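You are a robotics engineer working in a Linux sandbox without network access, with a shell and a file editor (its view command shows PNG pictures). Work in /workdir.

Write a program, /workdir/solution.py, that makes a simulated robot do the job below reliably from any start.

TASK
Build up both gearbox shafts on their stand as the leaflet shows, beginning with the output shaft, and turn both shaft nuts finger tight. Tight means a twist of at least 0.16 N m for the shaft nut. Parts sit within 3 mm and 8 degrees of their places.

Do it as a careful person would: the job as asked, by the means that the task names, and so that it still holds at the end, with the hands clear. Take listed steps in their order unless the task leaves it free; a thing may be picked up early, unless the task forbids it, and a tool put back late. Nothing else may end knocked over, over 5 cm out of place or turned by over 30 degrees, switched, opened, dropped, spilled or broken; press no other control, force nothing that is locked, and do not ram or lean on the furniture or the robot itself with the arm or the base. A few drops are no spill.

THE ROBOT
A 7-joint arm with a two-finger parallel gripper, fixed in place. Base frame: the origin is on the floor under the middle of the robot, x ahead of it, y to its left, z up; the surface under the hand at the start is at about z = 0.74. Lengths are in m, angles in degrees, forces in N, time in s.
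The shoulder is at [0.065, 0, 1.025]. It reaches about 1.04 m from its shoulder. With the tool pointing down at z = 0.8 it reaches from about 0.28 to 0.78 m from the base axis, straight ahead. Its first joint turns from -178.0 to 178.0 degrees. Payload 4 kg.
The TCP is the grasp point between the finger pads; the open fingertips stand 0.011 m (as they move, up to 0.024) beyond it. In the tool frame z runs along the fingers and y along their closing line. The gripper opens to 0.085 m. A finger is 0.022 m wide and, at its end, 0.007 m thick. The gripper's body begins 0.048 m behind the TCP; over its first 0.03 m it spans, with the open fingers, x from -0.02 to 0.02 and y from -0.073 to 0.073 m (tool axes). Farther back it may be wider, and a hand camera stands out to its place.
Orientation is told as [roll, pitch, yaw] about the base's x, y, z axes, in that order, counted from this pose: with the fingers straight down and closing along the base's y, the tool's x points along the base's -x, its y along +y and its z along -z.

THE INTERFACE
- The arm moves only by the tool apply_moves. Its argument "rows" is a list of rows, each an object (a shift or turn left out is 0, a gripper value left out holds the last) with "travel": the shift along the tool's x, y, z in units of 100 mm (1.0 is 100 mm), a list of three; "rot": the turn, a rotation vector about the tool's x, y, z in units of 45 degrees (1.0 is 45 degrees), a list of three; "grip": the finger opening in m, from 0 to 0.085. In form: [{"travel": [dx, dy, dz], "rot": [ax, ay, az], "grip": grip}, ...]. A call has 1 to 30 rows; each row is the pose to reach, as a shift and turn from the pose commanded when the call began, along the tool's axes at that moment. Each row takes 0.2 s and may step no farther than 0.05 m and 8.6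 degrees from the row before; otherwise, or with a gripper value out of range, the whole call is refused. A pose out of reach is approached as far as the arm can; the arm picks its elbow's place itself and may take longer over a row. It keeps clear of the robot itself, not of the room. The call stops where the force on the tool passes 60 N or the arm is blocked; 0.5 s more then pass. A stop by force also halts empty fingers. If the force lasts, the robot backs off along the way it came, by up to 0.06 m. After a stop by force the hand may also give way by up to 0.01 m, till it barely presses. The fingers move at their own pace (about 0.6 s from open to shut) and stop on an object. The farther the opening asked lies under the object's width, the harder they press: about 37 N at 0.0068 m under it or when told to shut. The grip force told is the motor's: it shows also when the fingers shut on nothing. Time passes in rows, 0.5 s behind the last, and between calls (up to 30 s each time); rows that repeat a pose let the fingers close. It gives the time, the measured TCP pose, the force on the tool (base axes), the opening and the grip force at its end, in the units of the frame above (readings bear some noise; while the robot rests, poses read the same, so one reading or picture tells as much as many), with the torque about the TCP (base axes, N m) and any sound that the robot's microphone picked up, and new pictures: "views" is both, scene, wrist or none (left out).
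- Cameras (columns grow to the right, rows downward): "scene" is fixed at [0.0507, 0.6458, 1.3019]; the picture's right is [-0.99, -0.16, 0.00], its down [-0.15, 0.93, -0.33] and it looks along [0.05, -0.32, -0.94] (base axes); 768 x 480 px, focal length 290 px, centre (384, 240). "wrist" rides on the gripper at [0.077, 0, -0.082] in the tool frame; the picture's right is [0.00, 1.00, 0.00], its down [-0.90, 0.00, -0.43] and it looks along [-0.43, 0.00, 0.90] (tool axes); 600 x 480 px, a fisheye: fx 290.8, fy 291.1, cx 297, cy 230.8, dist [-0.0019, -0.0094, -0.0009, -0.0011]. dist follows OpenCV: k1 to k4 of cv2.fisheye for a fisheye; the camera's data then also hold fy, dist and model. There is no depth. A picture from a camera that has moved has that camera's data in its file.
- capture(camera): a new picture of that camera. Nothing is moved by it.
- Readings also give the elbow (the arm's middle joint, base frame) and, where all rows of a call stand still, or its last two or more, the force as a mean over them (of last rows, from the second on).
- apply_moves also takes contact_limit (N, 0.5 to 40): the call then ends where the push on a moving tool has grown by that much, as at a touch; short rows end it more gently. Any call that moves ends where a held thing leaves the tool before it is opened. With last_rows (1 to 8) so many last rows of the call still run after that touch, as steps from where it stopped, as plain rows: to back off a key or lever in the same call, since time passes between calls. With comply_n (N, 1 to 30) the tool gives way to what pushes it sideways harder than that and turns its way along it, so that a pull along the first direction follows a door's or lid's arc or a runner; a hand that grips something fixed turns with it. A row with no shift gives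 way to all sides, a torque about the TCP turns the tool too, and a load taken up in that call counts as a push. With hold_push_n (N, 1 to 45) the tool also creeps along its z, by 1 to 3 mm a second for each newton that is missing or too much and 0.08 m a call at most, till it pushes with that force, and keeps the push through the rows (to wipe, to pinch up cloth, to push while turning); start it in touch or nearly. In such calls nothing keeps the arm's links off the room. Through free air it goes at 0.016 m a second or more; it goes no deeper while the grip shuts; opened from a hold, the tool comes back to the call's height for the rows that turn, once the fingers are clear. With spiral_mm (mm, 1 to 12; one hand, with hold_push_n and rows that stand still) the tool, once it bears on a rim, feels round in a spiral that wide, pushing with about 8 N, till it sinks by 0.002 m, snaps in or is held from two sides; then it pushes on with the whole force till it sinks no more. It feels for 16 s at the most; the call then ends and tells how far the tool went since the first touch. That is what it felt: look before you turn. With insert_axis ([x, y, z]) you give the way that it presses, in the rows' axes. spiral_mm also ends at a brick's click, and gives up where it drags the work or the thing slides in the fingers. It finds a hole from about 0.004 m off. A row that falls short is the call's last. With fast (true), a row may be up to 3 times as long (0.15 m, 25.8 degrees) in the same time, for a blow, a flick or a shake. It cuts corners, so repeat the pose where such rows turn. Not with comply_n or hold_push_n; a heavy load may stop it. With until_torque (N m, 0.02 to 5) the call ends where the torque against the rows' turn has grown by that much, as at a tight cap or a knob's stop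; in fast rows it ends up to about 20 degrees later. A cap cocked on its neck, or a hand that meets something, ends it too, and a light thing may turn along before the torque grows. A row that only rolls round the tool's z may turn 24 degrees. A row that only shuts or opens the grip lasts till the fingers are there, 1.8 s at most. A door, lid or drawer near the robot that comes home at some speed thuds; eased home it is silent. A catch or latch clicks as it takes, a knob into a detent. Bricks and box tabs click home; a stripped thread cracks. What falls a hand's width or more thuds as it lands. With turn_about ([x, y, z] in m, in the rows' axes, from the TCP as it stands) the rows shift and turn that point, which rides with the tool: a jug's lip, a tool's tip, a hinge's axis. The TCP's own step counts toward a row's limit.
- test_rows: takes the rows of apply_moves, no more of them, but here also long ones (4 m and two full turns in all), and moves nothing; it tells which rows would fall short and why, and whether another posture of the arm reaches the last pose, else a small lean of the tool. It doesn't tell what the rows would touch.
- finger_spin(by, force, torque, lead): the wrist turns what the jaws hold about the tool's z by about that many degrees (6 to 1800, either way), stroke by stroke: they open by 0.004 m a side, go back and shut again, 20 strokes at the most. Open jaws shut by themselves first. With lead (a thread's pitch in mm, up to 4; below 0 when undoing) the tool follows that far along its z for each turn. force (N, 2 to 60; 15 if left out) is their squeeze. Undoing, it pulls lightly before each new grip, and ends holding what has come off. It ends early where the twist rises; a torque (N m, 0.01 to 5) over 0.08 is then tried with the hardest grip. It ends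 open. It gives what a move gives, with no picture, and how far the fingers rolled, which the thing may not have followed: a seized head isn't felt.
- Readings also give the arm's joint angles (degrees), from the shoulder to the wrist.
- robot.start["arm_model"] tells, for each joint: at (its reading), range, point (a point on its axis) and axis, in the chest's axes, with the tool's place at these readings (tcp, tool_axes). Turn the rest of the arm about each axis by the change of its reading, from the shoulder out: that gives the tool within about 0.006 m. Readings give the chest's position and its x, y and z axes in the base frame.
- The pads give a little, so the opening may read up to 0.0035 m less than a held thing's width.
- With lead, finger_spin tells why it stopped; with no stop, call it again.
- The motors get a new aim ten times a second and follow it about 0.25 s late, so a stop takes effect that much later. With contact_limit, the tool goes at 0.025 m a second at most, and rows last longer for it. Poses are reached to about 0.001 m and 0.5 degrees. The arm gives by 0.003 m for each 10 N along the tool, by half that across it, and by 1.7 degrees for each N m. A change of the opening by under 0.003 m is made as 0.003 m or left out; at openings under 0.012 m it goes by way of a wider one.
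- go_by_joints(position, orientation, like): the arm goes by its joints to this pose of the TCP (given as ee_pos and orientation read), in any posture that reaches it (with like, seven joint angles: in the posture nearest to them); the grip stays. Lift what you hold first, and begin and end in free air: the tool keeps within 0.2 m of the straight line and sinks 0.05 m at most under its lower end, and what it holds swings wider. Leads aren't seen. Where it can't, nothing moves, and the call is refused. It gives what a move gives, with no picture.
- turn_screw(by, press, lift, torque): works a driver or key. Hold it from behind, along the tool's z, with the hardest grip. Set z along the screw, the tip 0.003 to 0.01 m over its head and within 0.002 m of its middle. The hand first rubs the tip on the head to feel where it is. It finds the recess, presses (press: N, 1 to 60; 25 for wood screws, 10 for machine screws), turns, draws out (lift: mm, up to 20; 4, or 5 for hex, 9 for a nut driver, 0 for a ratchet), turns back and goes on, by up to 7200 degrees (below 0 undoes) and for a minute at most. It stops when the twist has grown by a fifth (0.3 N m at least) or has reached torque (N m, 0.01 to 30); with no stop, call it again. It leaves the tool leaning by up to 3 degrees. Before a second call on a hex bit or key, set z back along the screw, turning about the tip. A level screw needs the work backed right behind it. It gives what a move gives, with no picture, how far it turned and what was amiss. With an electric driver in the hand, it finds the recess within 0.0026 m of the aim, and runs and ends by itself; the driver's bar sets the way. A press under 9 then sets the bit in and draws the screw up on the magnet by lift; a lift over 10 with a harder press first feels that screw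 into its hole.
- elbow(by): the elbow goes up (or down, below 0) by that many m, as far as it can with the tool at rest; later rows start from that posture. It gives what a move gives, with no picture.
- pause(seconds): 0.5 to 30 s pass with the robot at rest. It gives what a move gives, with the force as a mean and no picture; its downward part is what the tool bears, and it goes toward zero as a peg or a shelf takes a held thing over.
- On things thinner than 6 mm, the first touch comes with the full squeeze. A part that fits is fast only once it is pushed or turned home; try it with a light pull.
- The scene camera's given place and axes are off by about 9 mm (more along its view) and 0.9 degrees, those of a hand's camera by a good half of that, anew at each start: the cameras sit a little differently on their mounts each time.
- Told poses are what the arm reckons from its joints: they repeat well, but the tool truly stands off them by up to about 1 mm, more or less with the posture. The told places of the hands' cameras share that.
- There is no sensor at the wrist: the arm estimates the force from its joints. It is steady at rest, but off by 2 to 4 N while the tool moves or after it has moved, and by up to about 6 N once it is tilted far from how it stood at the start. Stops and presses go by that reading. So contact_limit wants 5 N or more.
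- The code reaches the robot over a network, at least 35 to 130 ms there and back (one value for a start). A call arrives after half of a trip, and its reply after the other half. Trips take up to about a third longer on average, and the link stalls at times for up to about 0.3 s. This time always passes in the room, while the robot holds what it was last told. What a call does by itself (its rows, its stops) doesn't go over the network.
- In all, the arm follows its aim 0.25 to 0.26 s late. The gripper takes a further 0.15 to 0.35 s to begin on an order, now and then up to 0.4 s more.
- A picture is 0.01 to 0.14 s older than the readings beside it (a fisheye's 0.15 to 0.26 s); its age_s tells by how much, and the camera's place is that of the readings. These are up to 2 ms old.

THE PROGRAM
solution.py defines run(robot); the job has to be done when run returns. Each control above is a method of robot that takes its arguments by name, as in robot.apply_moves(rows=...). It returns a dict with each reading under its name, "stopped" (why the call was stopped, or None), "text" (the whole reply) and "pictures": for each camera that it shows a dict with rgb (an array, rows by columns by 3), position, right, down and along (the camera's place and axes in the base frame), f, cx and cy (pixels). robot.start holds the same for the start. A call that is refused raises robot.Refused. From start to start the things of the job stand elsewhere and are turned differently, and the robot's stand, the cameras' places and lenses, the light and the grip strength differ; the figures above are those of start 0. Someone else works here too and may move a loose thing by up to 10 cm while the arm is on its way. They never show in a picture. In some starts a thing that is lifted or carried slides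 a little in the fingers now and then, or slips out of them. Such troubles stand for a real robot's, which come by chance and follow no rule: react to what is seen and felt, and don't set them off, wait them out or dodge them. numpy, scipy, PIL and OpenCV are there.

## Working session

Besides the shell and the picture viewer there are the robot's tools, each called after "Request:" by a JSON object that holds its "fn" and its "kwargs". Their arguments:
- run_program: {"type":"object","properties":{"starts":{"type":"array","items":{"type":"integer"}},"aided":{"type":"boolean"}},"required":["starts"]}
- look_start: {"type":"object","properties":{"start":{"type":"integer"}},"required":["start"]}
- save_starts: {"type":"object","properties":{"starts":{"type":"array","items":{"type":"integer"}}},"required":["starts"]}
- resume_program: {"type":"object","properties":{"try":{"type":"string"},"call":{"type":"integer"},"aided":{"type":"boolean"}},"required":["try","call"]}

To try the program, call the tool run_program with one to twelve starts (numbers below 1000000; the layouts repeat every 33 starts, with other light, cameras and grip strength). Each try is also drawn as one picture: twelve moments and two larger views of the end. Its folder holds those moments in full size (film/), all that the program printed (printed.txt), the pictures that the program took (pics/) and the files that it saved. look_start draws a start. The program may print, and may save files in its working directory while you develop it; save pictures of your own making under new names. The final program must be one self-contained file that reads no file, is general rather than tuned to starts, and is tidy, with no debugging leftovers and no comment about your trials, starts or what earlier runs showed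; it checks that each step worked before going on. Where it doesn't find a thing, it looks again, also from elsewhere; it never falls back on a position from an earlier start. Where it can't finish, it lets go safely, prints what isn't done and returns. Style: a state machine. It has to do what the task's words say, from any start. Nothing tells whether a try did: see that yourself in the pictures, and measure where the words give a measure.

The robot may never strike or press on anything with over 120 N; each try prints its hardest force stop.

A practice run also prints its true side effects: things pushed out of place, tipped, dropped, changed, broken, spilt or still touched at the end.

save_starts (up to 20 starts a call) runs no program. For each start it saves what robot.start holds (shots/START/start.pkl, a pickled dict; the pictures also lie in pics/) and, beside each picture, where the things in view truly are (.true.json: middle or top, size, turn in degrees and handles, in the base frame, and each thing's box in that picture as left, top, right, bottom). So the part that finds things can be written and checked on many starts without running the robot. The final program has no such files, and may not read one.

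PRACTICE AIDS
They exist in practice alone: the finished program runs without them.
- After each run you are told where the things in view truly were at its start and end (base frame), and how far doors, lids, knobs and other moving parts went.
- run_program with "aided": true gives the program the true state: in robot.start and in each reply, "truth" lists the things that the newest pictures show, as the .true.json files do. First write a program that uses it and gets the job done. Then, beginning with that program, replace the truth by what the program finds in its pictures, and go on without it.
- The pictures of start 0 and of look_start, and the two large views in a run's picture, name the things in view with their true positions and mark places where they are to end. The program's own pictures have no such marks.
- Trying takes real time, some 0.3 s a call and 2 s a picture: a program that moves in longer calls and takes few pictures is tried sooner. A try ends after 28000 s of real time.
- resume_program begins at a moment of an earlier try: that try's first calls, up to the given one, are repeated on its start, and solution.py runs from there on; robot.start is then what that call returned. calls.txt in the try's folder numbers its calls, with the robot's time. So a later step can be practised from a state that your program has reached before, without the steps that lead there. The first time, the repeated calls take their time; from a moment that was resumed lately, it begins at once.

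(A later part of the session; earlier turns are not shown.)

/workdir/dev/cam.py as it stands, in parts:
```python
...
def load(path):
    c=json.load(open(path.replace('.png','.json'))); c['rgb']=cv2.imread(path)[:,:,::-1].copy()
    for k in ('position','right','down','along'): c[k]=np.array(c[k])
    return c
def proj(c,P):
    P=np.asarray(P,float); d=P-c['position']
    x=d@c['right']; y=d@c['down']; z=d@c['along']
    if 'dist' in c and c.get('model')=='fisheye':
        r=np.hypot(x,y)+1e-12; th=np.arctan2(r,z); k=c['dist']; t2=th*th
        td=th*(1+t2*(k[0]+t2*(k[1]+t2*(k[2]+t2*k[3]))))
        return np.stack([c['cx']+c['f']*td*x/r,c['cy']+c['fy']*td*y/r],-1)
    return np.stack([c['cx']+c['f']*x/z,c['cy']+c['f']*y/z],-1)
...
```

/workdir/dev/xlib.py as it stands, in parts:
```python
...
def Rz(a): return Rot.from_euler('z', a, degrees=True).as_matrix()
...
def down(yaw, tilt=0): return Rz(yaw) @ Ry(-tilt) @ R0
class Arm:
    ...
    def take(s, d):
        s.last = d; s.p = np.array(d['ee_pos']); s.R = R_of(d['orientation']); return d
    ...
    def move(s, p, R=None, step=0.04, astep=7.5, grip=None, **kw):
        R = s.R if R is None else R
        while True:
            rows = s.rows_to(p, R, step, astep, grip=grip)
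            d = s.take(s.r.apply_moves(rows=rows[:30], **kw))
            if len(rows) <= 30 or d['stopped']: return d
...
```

```bash
cd /workdir; grep -v '^\[' runs/007_start0/printed.txt | cut -c1-190 | head -56; python3 - <<'E'
import glob,cv2,numpy as np
fs=sorted(glob.glob('/workdir/runs/007_start0/pics/*_wrist.png'))[1:]
print(len(fs))
ims=[cv2.imread(f)[130:450,140:460] for f in fs]
rows=[]
for k in range(3): 
    r=[ims[3*i+k] for i in (0,1,2,3,4,9)]; rows.append(np.hstack(r))
cv2.imwrite('/workdir/pics/m.png',np.vstack(rows))
E
```

```text
down 6.4 [0.1982, 0.3566, 0.7758] [-0.4, -0.1, -39.9] F [-0.9, 0.2, 1.2] w 0.0723 0.0 j7 79.6 None []
grip 8.5 [0.198, 0.356, 0.7767] [-0.3, -0.1, -39.9] F [-1.5, -0.2, 4.5] w 0.0515 36.9 j7 79.6 None ['mean force: [-1.14, 0.15, 2.18]']
over 13.6 [0.3303, 0.4597, 0.9396] [-0.2, 0.1, -40.4] F [-0.9, 0.0, -0.1] w 0.0515 36.4 j7 86.6 None []
ins 17.2 [0.3306, 0.4598, 0.866] [-0.2, 0.1, -39.9] F [0.5, 0.3, -0.4] w 0.0515 36.1 j7 88.4 None []
rel 19.2 [0.3306, 0.4598, 0.8667] [-0.2, 0.1, -39.9] F [0.4, 0.4, 0.7] w 0.064 0.0 j7 88.4 None ['mean force: [0.43, 0.38, 0.24]']
up 20.4 [0.3302, 0.459, 0.9708] [0.2, 0.2, -40.0] F [0.1, -0.3, -0.7] w 0.064 0.1 j7 86.1 None []
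down 26.9 [0.1155, 0.4511, 0.7938] [0.0, 0.1, -40.0] F [-1.2, 0.9, 1.0] w 0.0518 0.0 j7 64.5 None []
grip 29.0 [0.1155, 0.4513, 0.7943] [0.1, 0.1, -40.0] F [-1.2, 1.1, 0.8] w 0.0314 35.7 j7 64.5 None ['mean force: [-1.2, 1.01, 0.95]']
over 34.3 [0.3305, 0.4597, 0.9587] [0.0, -0.1, -40.1] F [-1.7, 0.4, -0.3] w 0.0314 35.9 j7 86.2 None []
ins 38.7 [0.3302, 0.4603, 0.8656] [0.0, 0.0, -39.6] F [-0.3, 0.6, 0.9] w 0.0307 35.7 j7 87.9 None []
rel 40.3 [0.3302, 0.4603, 0.8655] [0.0, -0.1, -39.6] F [-0.1, 0.5, 1.4] w 0.0442 0.0 j7 87.8 None ['mean force: [-0.17, 0.45, 1.29]']
up 41.5 [0.3314, 0.4582, 0.9706] [0.0, 0.0, -40.0] F [-1.1, 1.3, 0.6] w 0.0442 0.1 j7 86.8 None []
down 48.9 [0.2868, 0.5955, 0.8017] [-0.3, -0.1, -40.0] F [-1.2, 1.0, 1.8] w 0.0621 0.0 j7 77.0 None []
grip 51.1 [0.2879, 0.5973, 0.8054] [0.1, 0.2, -40.0] F [0.4, 3.8, 3.8] w 0.0403 29.0 j7 77.1 None ['mean force: [-0.41, 2.57, 3.43]']
over 56.0 [0.3306, 0.4601, 0.9691] [-0.1, 0.0, -39.9] F [-1.2, 0.8, -5.9] w 0.0403 29.2 j7 86.9 None []
ins 60.8 [0.3301, 0.4596, 0.8656] [0.0, -0.1, -40.5] F [0.1, 1.2, -5.8] w 0.0403 28.7 j7 87.7 None []
rel 62.4 [0.3297, 0.4594, 0.8661] [0.0, -0.1, -40.5] F [-1.6, 0.7, 0.9] w 0.0541 0.1 j7 87.7 None ['mean force: [-0.86, 0.54, -1.3]']
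up 63.6 [0.3306, 0.4593, 0.9706] [0.2, 0.3, -39.9] F [0.1, 0.1, -0.3] w 0.0541 0.1 j7 87.0 None []
down 70.3 [0.0904, 0.518, 0.7738] [0.1, -0.2, -39.9] F [0.0, 0.7, 1.0] w 0.0762 0.1 j7 61.2 None []
grip 72.4 [0.0904, 0.5185, 0.7736] [0.1, -0.2, -39.9] F [0.1, 0.6, 1.0] w 0.0557 36.3 j7 61.1 None ['mean force: [0.07, 0.57, 1.12]']
over 77.7 [0.3306, 0.4596, 0.9379] [0.2, 0.1, -39.9] F [-1.4, -0.2, -0.2] w 0.0557 36.2 j7 86.9 None []
ins 81.3 [0.3301, 0.4594, 0.8652] [0.2, 0.1, -39.9] F [-1.2, 0.5, 1.1] w 0.0557 36.4 j7 88.3 None []
rel 83.0 [0.3301, 0.4595, 0.8654] [0.2, 0.1, -39.9] F [-1.3, 0.5, 1.7] w 0.0678 0.2 j7 88.3 None ['mean force: [-1.18, 0.46, 1.47]']
up 84.3 [0.3307, 0.4605, 0.9707] [-0.4, 0.1, -40.4] F [-0.9, -0.8, 0.8] w 0.0678 0.0 j7 86.4 None []
down 92.5 [0.122, 0.6142, 0.7767] [-0.2, 0.0, -39.9] F [-0.3, 1.0, 0.8] w 0.08 0.1 j7 62.7 None []
grip 94.6 [0.1217, 0.6144, 0.7771] [0.1, 0.0, -39.9] F [1.0, 0.8, 0.5] w 0.0602 36.7 j7 62.5 None ['mean force: [0.31, 1.26, 0.72]']
over 100.1 [0.3302, 0.46, 0.9415] [0.1, -0.1, -39.7] F [-0.3, 0.4, -3.1] w 0.0602 36.5 j7 87.0 None []
ins 103.9 [0.3306, 0.46, 0.8655] [0.0, -0.1, -40.2] F [-1.1, 0.4, -1.9] w 0.0602 36.2 j7 87.9 None []
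rel 105.5 [0.3306, 0.46, 0.8654] [0.0, -0.1, -40.2] F [-1.2, 0.3, 0.6] w 0.0723 0.0 j7 87.9 None ['mean force: [-1.13, 0.23, 0.21]']
up 107.5 [0.3301, 0.4592, 0.9688] [-0.2, 0.3, -39.8] F [-0.8, -0.1, 0.5] w 0.0723 0.0 j7 87.3 None []
down 115.4 [0.0508, 0.6732, 0.7729] [0.1, -0.1, -39.9] F [-1.1, 1.2, 1.2] w 0.0765 0.0 j7 53.9 None []
grip 117.5 [0.0509, 0.6731, 0.7731] [0.1, -0.1, -39.9] F [-0.7, 1.3, 1.5] w 0.0563 36.4 j7 53.9 None ['mean force: [-0.79, 1.22, 1.41]']
over 123.2 [0.3301, 0.4594, 0.938] [0.1, 0.1, -40.0] F [0.0, 0.7, -0.4] w 0.0563 35.9 j7 86.9 None []
ins 126.9 [0.3305, 0.4593, 0.8666] [0.1, 0.0, -40.0] F [0.4, 0.8, 1.6] w 0.0563 36.1 j7 88.5 None []
rel 128.5 [0.3304, 0.4592, 0.8656] [-0.2, -0.3, -40.0] F [-0.4, 0.1, 1.5] w 0.0685 0.1 j7 88.1 None ['mean force: [-0.28, 0.17, 1.66]']
up 130.5 [0.3305, 0.4591, 0.969] [-0.1, 0.0, -40.1] F [-0.2, 0.2, -0.3] w 0.0685 0.0 j7 86.2 None []
down 137.3 [0.1913, 0.6733, 0.7944] [0.0, -0.3, -40.1] F [-1.4, 0.4, 0.2] w 0.0525 0.0 j7 65.4 None []
grip 139.5 [0.1913, 0.6732, 0.7941] [0.0, -0.3, -40.1] F [-1.2, 0.4, 0.3] w 0.0314 35.4 j7 65.4 None ['mean force: [-1.19, 0.33, 0.37]']
over 145.5 [0.3311, 0.46, 0.958] [-0.3, 0.1, -40.0] F [-0.6, 1.3, 0.3] w 0.0314 36.1 j7 85.5 None []
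ins 149.4 [0.3301, 0.4604, 0.8913] [0.3, 0.1, -40.0] F [-0.6, 1.0, 0.8] w 0.0314 35.7 j7 86.2 stopped in row 16: the force on the tool changed by as much as was asked; the commanded pose now
rel 151.1 [0.3302, 0.4605, 0.8913] [0.3, 0.1, -40.0] F [-0.4, 1.1, 0.5] w 0.0442 0.1 j7 86.2 None ['mean force: [-0.49, 1.11, 0.63]']
up 152.1 [0.3304, 0.4592, 0.9708] [-0.1, 0.1, -39.9] F [-1.5, 0.0, -0.7] w 0.0442 0.2 j7 85.0 None []
down 160.2 [0.1948, 0.6997, 0.9139] [0.9, 0.2, -39.9] F [-0.3, 0.6, 0.0] w 0.064 0.1 j7 61.4 None ['out of reach, approached as far as the arm can: row 4 (row 4: joint 4 at its end (1 is at 
grip 161.7 [0.1949, 0.6996, 0.9144] [0.9, 0.3, -40.0] F [-0.2, 0.7, 0.5] w 0.0358 0.1 j7 61.3 None ['mean force: [-0.24, 0.72, 0.56]']
over 167.8 [0.3307, 0.4597, 1.0787] [-0.2, -0.1, -39.7] F [-0.7, 0.9, 0.1] w 0.0358 0.1 j7 89.1 None []
ins 178.6 [0.3301, 0.461, 0.8772] [-0.3, -0.1, -39.8] F [-1.8, 0.8, 1.7] w 0.0358 0.1 j7 93.4 stopped in row 14: the force on the tool changed by as much as was asked; the commanded pose now
rel 180.3 [0.3301, 0.4609, 0.8772] [-0.3, 0.0, -39.8] F [-1.5, 1.3, 0.6] w 0.056 0.0 j7 93.4 None ['mean force: [-1.52, 1.2, 0.74]']
up 181.6 [0.33, 0.4585, 0.9703] [0.3, -0.1, -39.8] F [-0.5, 0.6, -1.6] w 0.056 0.0 j7 91.4 None []
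down 187.6 [0.2038, 0.4759, 0.7763] [0.1, 0.2, -39.9] F [-0.5, -0.1, 1.1] w 0.072 0.0 j7 82.5 None []
grip 189.0 [0.204, 0.4761, 0.7767] [-0.2, -0.2, -39.9] F [0.0, 0.0, 0.7] w 0.0506 32.6 j7 82.1 None ['mean force: [0.04, 0.35, 0.88]']
over 195.7 [0.3306, 0.4591, 0.9414] [0.0, -0.4, -40.3] F [-0.8, -0.8, -0.7] w 0.0506 32.8 j7 90.8 None []
ins 198.0 [0.33, 0.4604, 0.9106] [0.1, -0.2, -40.2] F [-1.8, 0.7, 2.0] w 0.0506 32.4 j7 92.0 stopped in row 8: the force on the tool changed by as much as was asked; the commanded pose now l
rel 199.6 [0.3303, 0.4602, 0.9105] [0.1, -0.2, -40.2] F [-1.3, 0.3, 1.5] w 0.064 0.1 j7 92.0 None ['mean force: [-1.35, 0.37, 1.53]']
up 200.8 [0.3307, 0.4592, 0.9705] [0.3, 0.1, -39.7] F [-1.1, 1.3, -0.4] w 0.0637 0.0 j7 91.0 None []
down 209.6 [0.5539, 0.0783, 0.7793] [0.1, 0.1, -63.3] F [-0.7, 0.9, 1.2] w 0.0496 0.1 j7 130.5 None []
grip 211.5 [0.554, 0.0784, 0.7791] [0.1, 0.1, -63.3] F [-0.7, 0.8, 1.2] w 0.0301 36.3 j7 130.6 None ['mean force: [-0.68, 0.85, 1.19]']
34
```

View /workdir/pics/m.png

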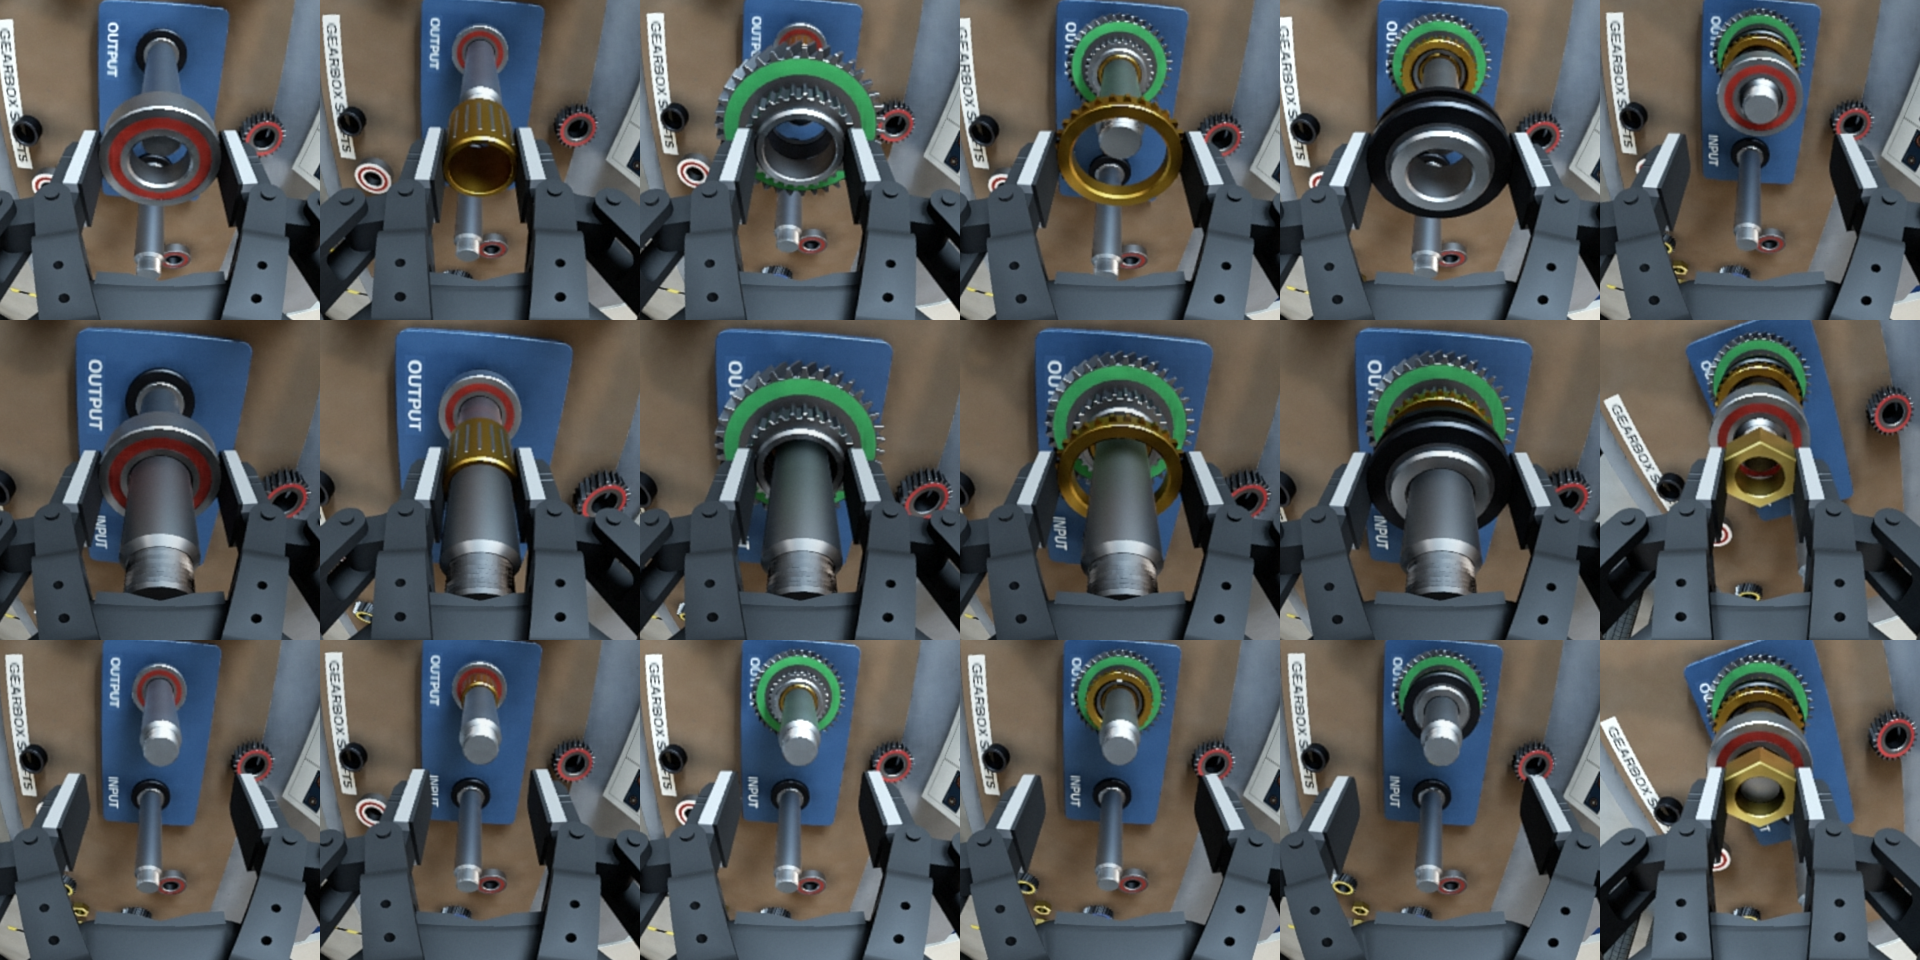

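```bash
cd /workdir; cat > dev/rough.py <<'E'
import sys,glob,pickle,json; sys.path.insert(0,'/workdir/dev')
from cam import *
def rough(pics):
    res=0.01; g=np.arange(-1.1,1.1,res); X,Y=np.meshgrid(g,g); P=np.stack([X,Y,X*0+0.757],-1)
    blue=np.zeros(X.shape,np.float32);brown=blue.copy();cnt=blue.copy()
    for c in pics:
        uv=proj(c,P).astype(np.float32); H,W=c['rgb'].shape[:2]
        ok=(((P-c['position'])@c['along'])>0.05)&(uv[...,0]>0)&(uv[...,0]<W-1)&(uv[...,1]>0)&(uv[...,1]<H-1)
        im=cv2.remap(cv2.GaussianBlur(c['rgb'],(0,0),1),uv[...,0],uv[...,1],cv2.INTER_LINEAR).astype(np.float32)
        ok&=im.max(-1)>35
        L=np.log(im+8); rb=L[...,0]-L[...,2]; gm=L[...,1]-(L[...,0]+L[...,2])/2
        blue+=ok*np.clip((-rb-0.3)/0.2,0,1); brown+=ok*np.clip((rb-0.15)/0.15,0,1)*(abs(gm)<0.15); cnt+=ok
    blue/=np.maximum(cnt,1);brown/=np.maximum(cnt,1)
    k=np.arange(-50,51)*res; U,V=np.meshgrid(k,k); best=(-9,)
    reach=(np.hypot(X,Y)<0.85)&(np.hypot(X,Y)>0.25)
    for yaw in range(0,360,4):
        c_,s_=np.cos(np.radians(yaw)),np.sin(np.radians(yaw)); u=U*c_+V*s_; v=-U*s_+V*c_
        pl=(abs(u)<0.115)&(abs(v)<0.06); bd=(abs(u)<0.425)&(abs(v+0.03)<0.152)&~pl; out=(abs(u)<0.465)&(abs(v+0.03)<0.19)&~bd&~pl
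        s=cv2.filter2D(blue,-1,(pl/pl.sum()-bd/bd.sum()).astype(np.float32))+cv2.filter2D(brown,-1,(bd/bd.sum()-out/out.sum()).astype(np.float32))
        s[~reach]=-9; i=np.unravel_index(s.argmax(),s.shape)
        if s[i]>best[0]: best=(s[i],X[i],Y[i],yaw)
    return best
if __name__=='__main__':
    ims=[];out={}
    for s in range(33):
        d=pickle.load(open(f'/workdir/shots/{s}/start.pkl','rb')); pics=d['pictures']
        sc,x,y,yaw=rough(pics.values()); out[s]=(x,y,yaw)
        T=json.load(open(f'/workdir/shots/{s}/pics/000_scene.true.json'))['things']
        c_,s_=np.cos(np.radians(yaw)),np.sin(np.radians(yaw))
        P=np.array([t['centre'] for t in T]); r=np.hypot(P[:,0]-0.06,P[:,1]); u=(P[:,0]-x)*c_+(P[:,1]-y)*s_; v=-(P[:,0]-x)*s_+(P[:,1]-y)*c_
        print(s,'%.2f %.2f %.2f'%(sc,x,y),yaw,'stand r %.2f'%np.hypot(x-.06,y),'u %.2f %.2f v %.2f %.2f'%(u.min(),u.max(),v.min(),v.max()),'rmin %.2f'%r.min(),[(T[i]['name'].split()[0],round(r[i],2),T[i]['tilt']) for i in np.argsort(-r) if r[i]>0.76])
        U,V=np.meshgrid(np.arange(-.55,.55,.0025),np.arange(.33,-.27,-.0025))
        uv=proj(pics['scene'],np.stack([x+U*c_-V*s_,y+U*s_+V*c_,U*0+.755],-1)).astype(np.float32)
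        ims.append(cv2.remap(pics['scene']['rgb'],uv[...,0],uv[...,1],cv2.INTER_LINEAR))
    json.dump(out,open('/workdir/dev/rough.json','w'))
    ims=ims[:32]
    cv2.imwrite('/workdir/pics/m.png',np.vstack([np.hstack(ims[i:i+4]) for i in range(0,32,4)])[:,:,::-1])
E
python3 dev/rough.py | sed 's/np.float64//g'
```

```text
0 1.24 0.38 0.42 316 stand r 0.53 u -0.41 0.37 v -0.21 0.11 rmin 0.35 [('orange', (0.77), 0)]
1 0.84 0.53 0.31 308 stand r 0.56 u -0.46 0.37 v -0.23 0.14 rmin 0.40 []
2 1.08 0.45 0.37 320 stand r 0.54 u -0.41 0.44 v -0.17 0.19 rmin 0.40 [('ball', (0.81), 20)]
3 1.38 0.48 0.26 276 stand r 0.49 u -0.40 0.42 v -0.20 0.13 rmin 0.25 [('orange', (0.82), 0)]
4 1.12 0.50 0.40 308 stand r 0.59 u -0.46 0.43 v -0.21 0.14 rmin 0.39 [('orange', (0.86), 20), ('baulk', (0.79), 16), ('spacer', (0.77), 33)]
5 1.19 0.45 0.36 312 stand r 0.53 u -0.41 0.41 v -0.19 0.16 rmin 0.36 [('needle', (0.81), 90), ('blue', (0.77), 20)]
6 1.39 0.44 0.32 308 stand r 0.50 u -0.41 0.43 v -0.19 0.17 rmin 0.31 []
7 1.21 0.40 0.41 316 stand r 0.53 u -0.45 0.36 v -0.19 0.13 rmin 0.40 []
8 0.99 0.31 0.42 316 stand r 0.49 u -0.42 0.43 v -0.16 0.16 rmin 0.32 [('orange', (0.79), 0)]
9 1.18 0.47 0.42 324 stand r 0.59 u -0.44 0.41 v -0.20 0.18 rmin 0.42 [('ball', (0.84), 0), ('needle', (0.8), 90), ('spacer', (0.77), 22)]
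10 1.06 0.48 0.43 312 stand r 0.60 u -0.46 0.43 v -0.20 0.12 rmin 0.40 [('orange', (0.81), 0)]
11 1.39 0.41 0.38 320 stand r 0.52 u -0.43 0.34 v -0.20 0.17 rmin 0.32 []
12 1.26 0.53 0.30 308 stand r 0.56 u -0.44 0.38 v -0.20 0.14 rmin 0.38 [('orange', (0.78), 23)]
13 1.09 0.57 0.21 268 stand r 0.55 u -0.42 0.44 v -0.20 0.17 rmin 0.30 [('orange', (0.87), 0)]
14 1.24 0.48 0.31 316 stand r 0.52 u -0.44 0.38 v -0.20 0.15 rmin 0.33 []
15 1.26 0.46 0.30 308 stand r 0.50 u -0.44 0.36 v -0.23 0.14 rmin 0.29 []
16 1.17 0.50 0.33 312 stand r 0.55 u -0.43 0.43 v -0.17 0.16 rmin 0.40 [('orange', (0.77), 23), ('spacer', (0.77), 38), ('red', (0.77), 0)]
17 1.26 0.47 0.45 312 stand r 0.61 u -0.44 0.32 v -0.21 0.18 rmin 0.42 [('needle', (0.87), 90), ('orange', (0.83), 27)]
18 1.20 0.38 0.41 320 stand r 0.52 u -0.46 0.44 v -0.21 0.15 rmin 0.36 [('orange', (0.77), 22)]
19 1.17 0.57 0.11 276 stand r 0.52 u -0.42 0.44 v -0.15 0.23 rmin 0.39 [('needle', (0.82), 90), ('orange', (0.81), 29), ('spacer', (0.78), 25)]
20 0.85 0.48 0.38 316 stand r 0.57 u -0.43 0.42 v -0.20 0.17 rmin 0.39 [('orange', (0.8), 27), ('ball', (0.79), 0), ('needle', (0.78), 90)]
21 1.38 0.39 0.44 316 stand r 0.55 u -0.43 0.40 v -0.21 0.15 rmin 0.36 [('green', (0.84), 18), ('yellow', (0.77), 31)]
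22 1.01 0.47 0.35 312 stand r 0.54 u -0.41 0.41 v -0.19 0.15 rmin 0.35 [('orange', (0.78), 26)]
23 1.21 0.55 -0.12 268 stand r 0.50 u -0.46 0.42 v -0.13 0.18 rmin 0.38 []
24 1.23 0.45 0.30 312 stand r 0.49 u -0.40 0.40 v -0.21 0.16 rmin 0.31 []
25 1.39 0.54 0.39 308 stand r 0.62 u -0.43 0.40 v -0.20 0.15 rmin 0.42 [('orange', (0.86), 21)]
26 1.38 0.39 0.47 312 stand r 0.57 u -0.38 0.41 v -0.18 0.15 rmin 0.40 [('orange', (0.83), 0)]
27 1.45 0.32 0.50 320 stand r 0.56 u -0.44 0.43 v -0.20 0.17 rmin 0.40 [('orange', (0.84), 26), ('baulk', (0.81), 23)]
28 1.25 0.33 0.43 316 stand r 0.51 u -0.41 0.39 v -0.19 0.14 rmin 0.31 [('orange', (0.76), 0)]
29 1.02 0.53 0.11 276 stand r 0.48 u -0.46 0.41 v -0.20 0.15 rmin 0.29 [('orange', (0.76), 0)]
30 0.84 0.44 0.42 312 stand r 0.57 u -0.46 0.40 v -0.20 0.16 rmin 0.37 [('orange', (0.87), 20), ('needle', (0.76), 0)]
31 1.18 0.63 0.13 276 stand r 0.58 u -0.42 0.40 v -0.20 0.15 rmin 0.39 [('synchro', (0.87), 25), ('spacer', (0.78), 27)]
32 1.34 0.48 0.33 316 stand r 0.53 u -0.40 0.43 v -0.22 0.12 rmin 0.32 []
```

View /workdir/pics/m.png

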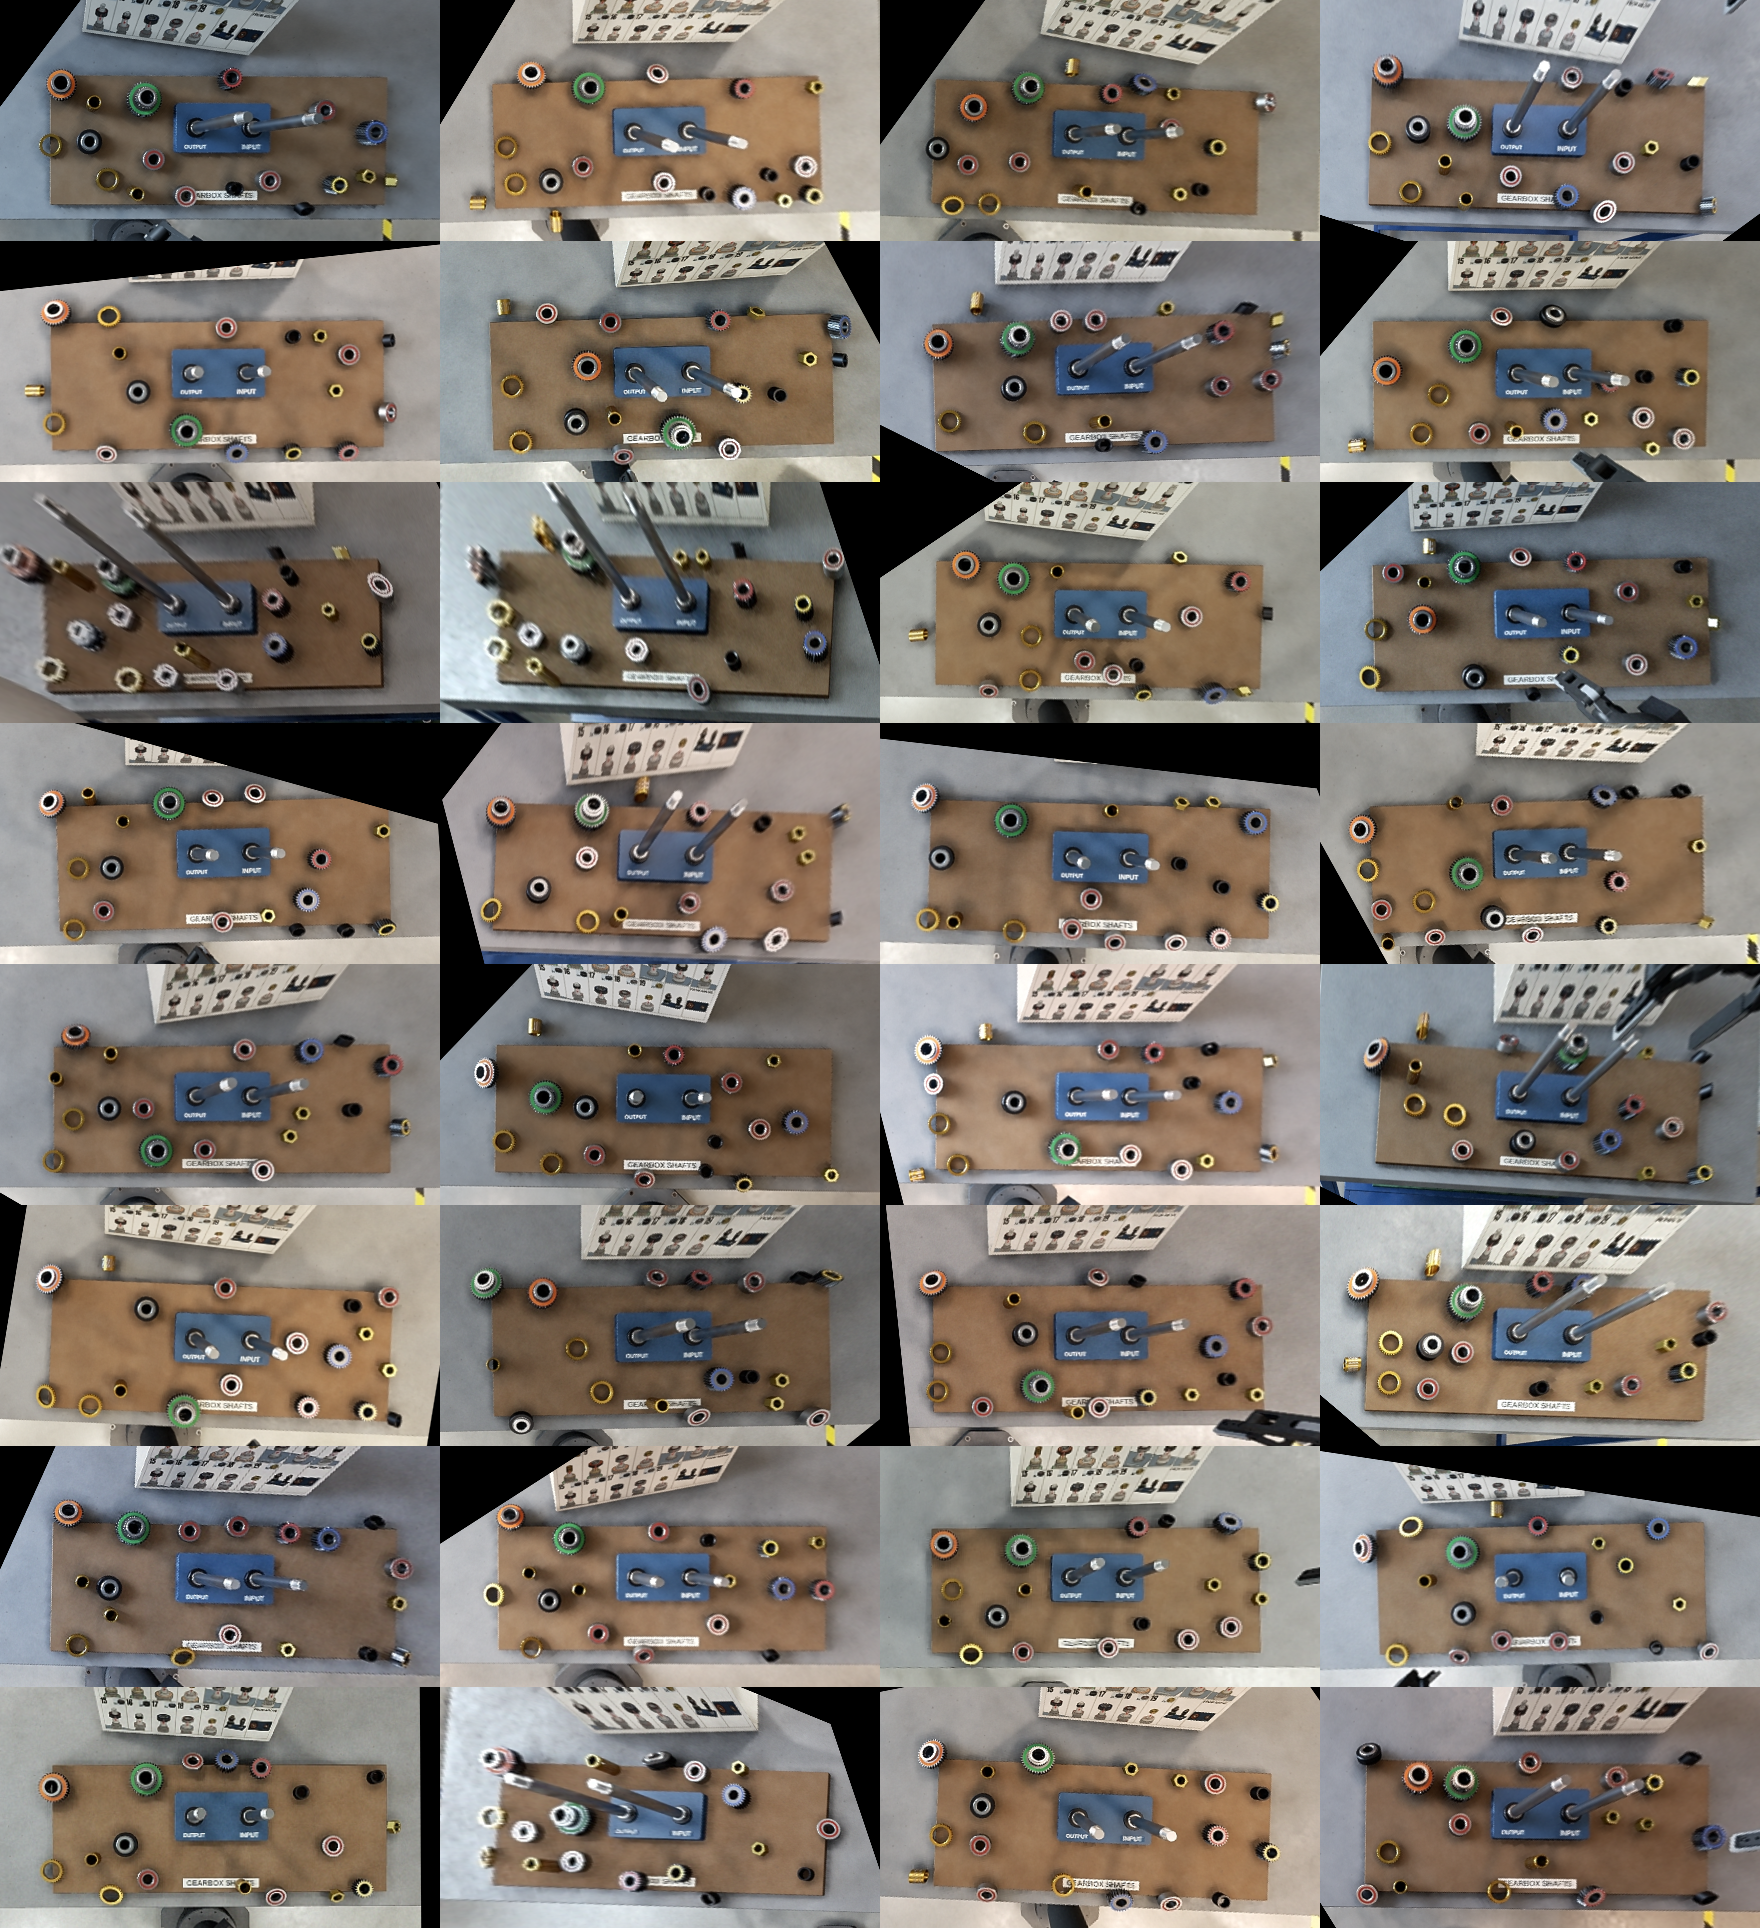

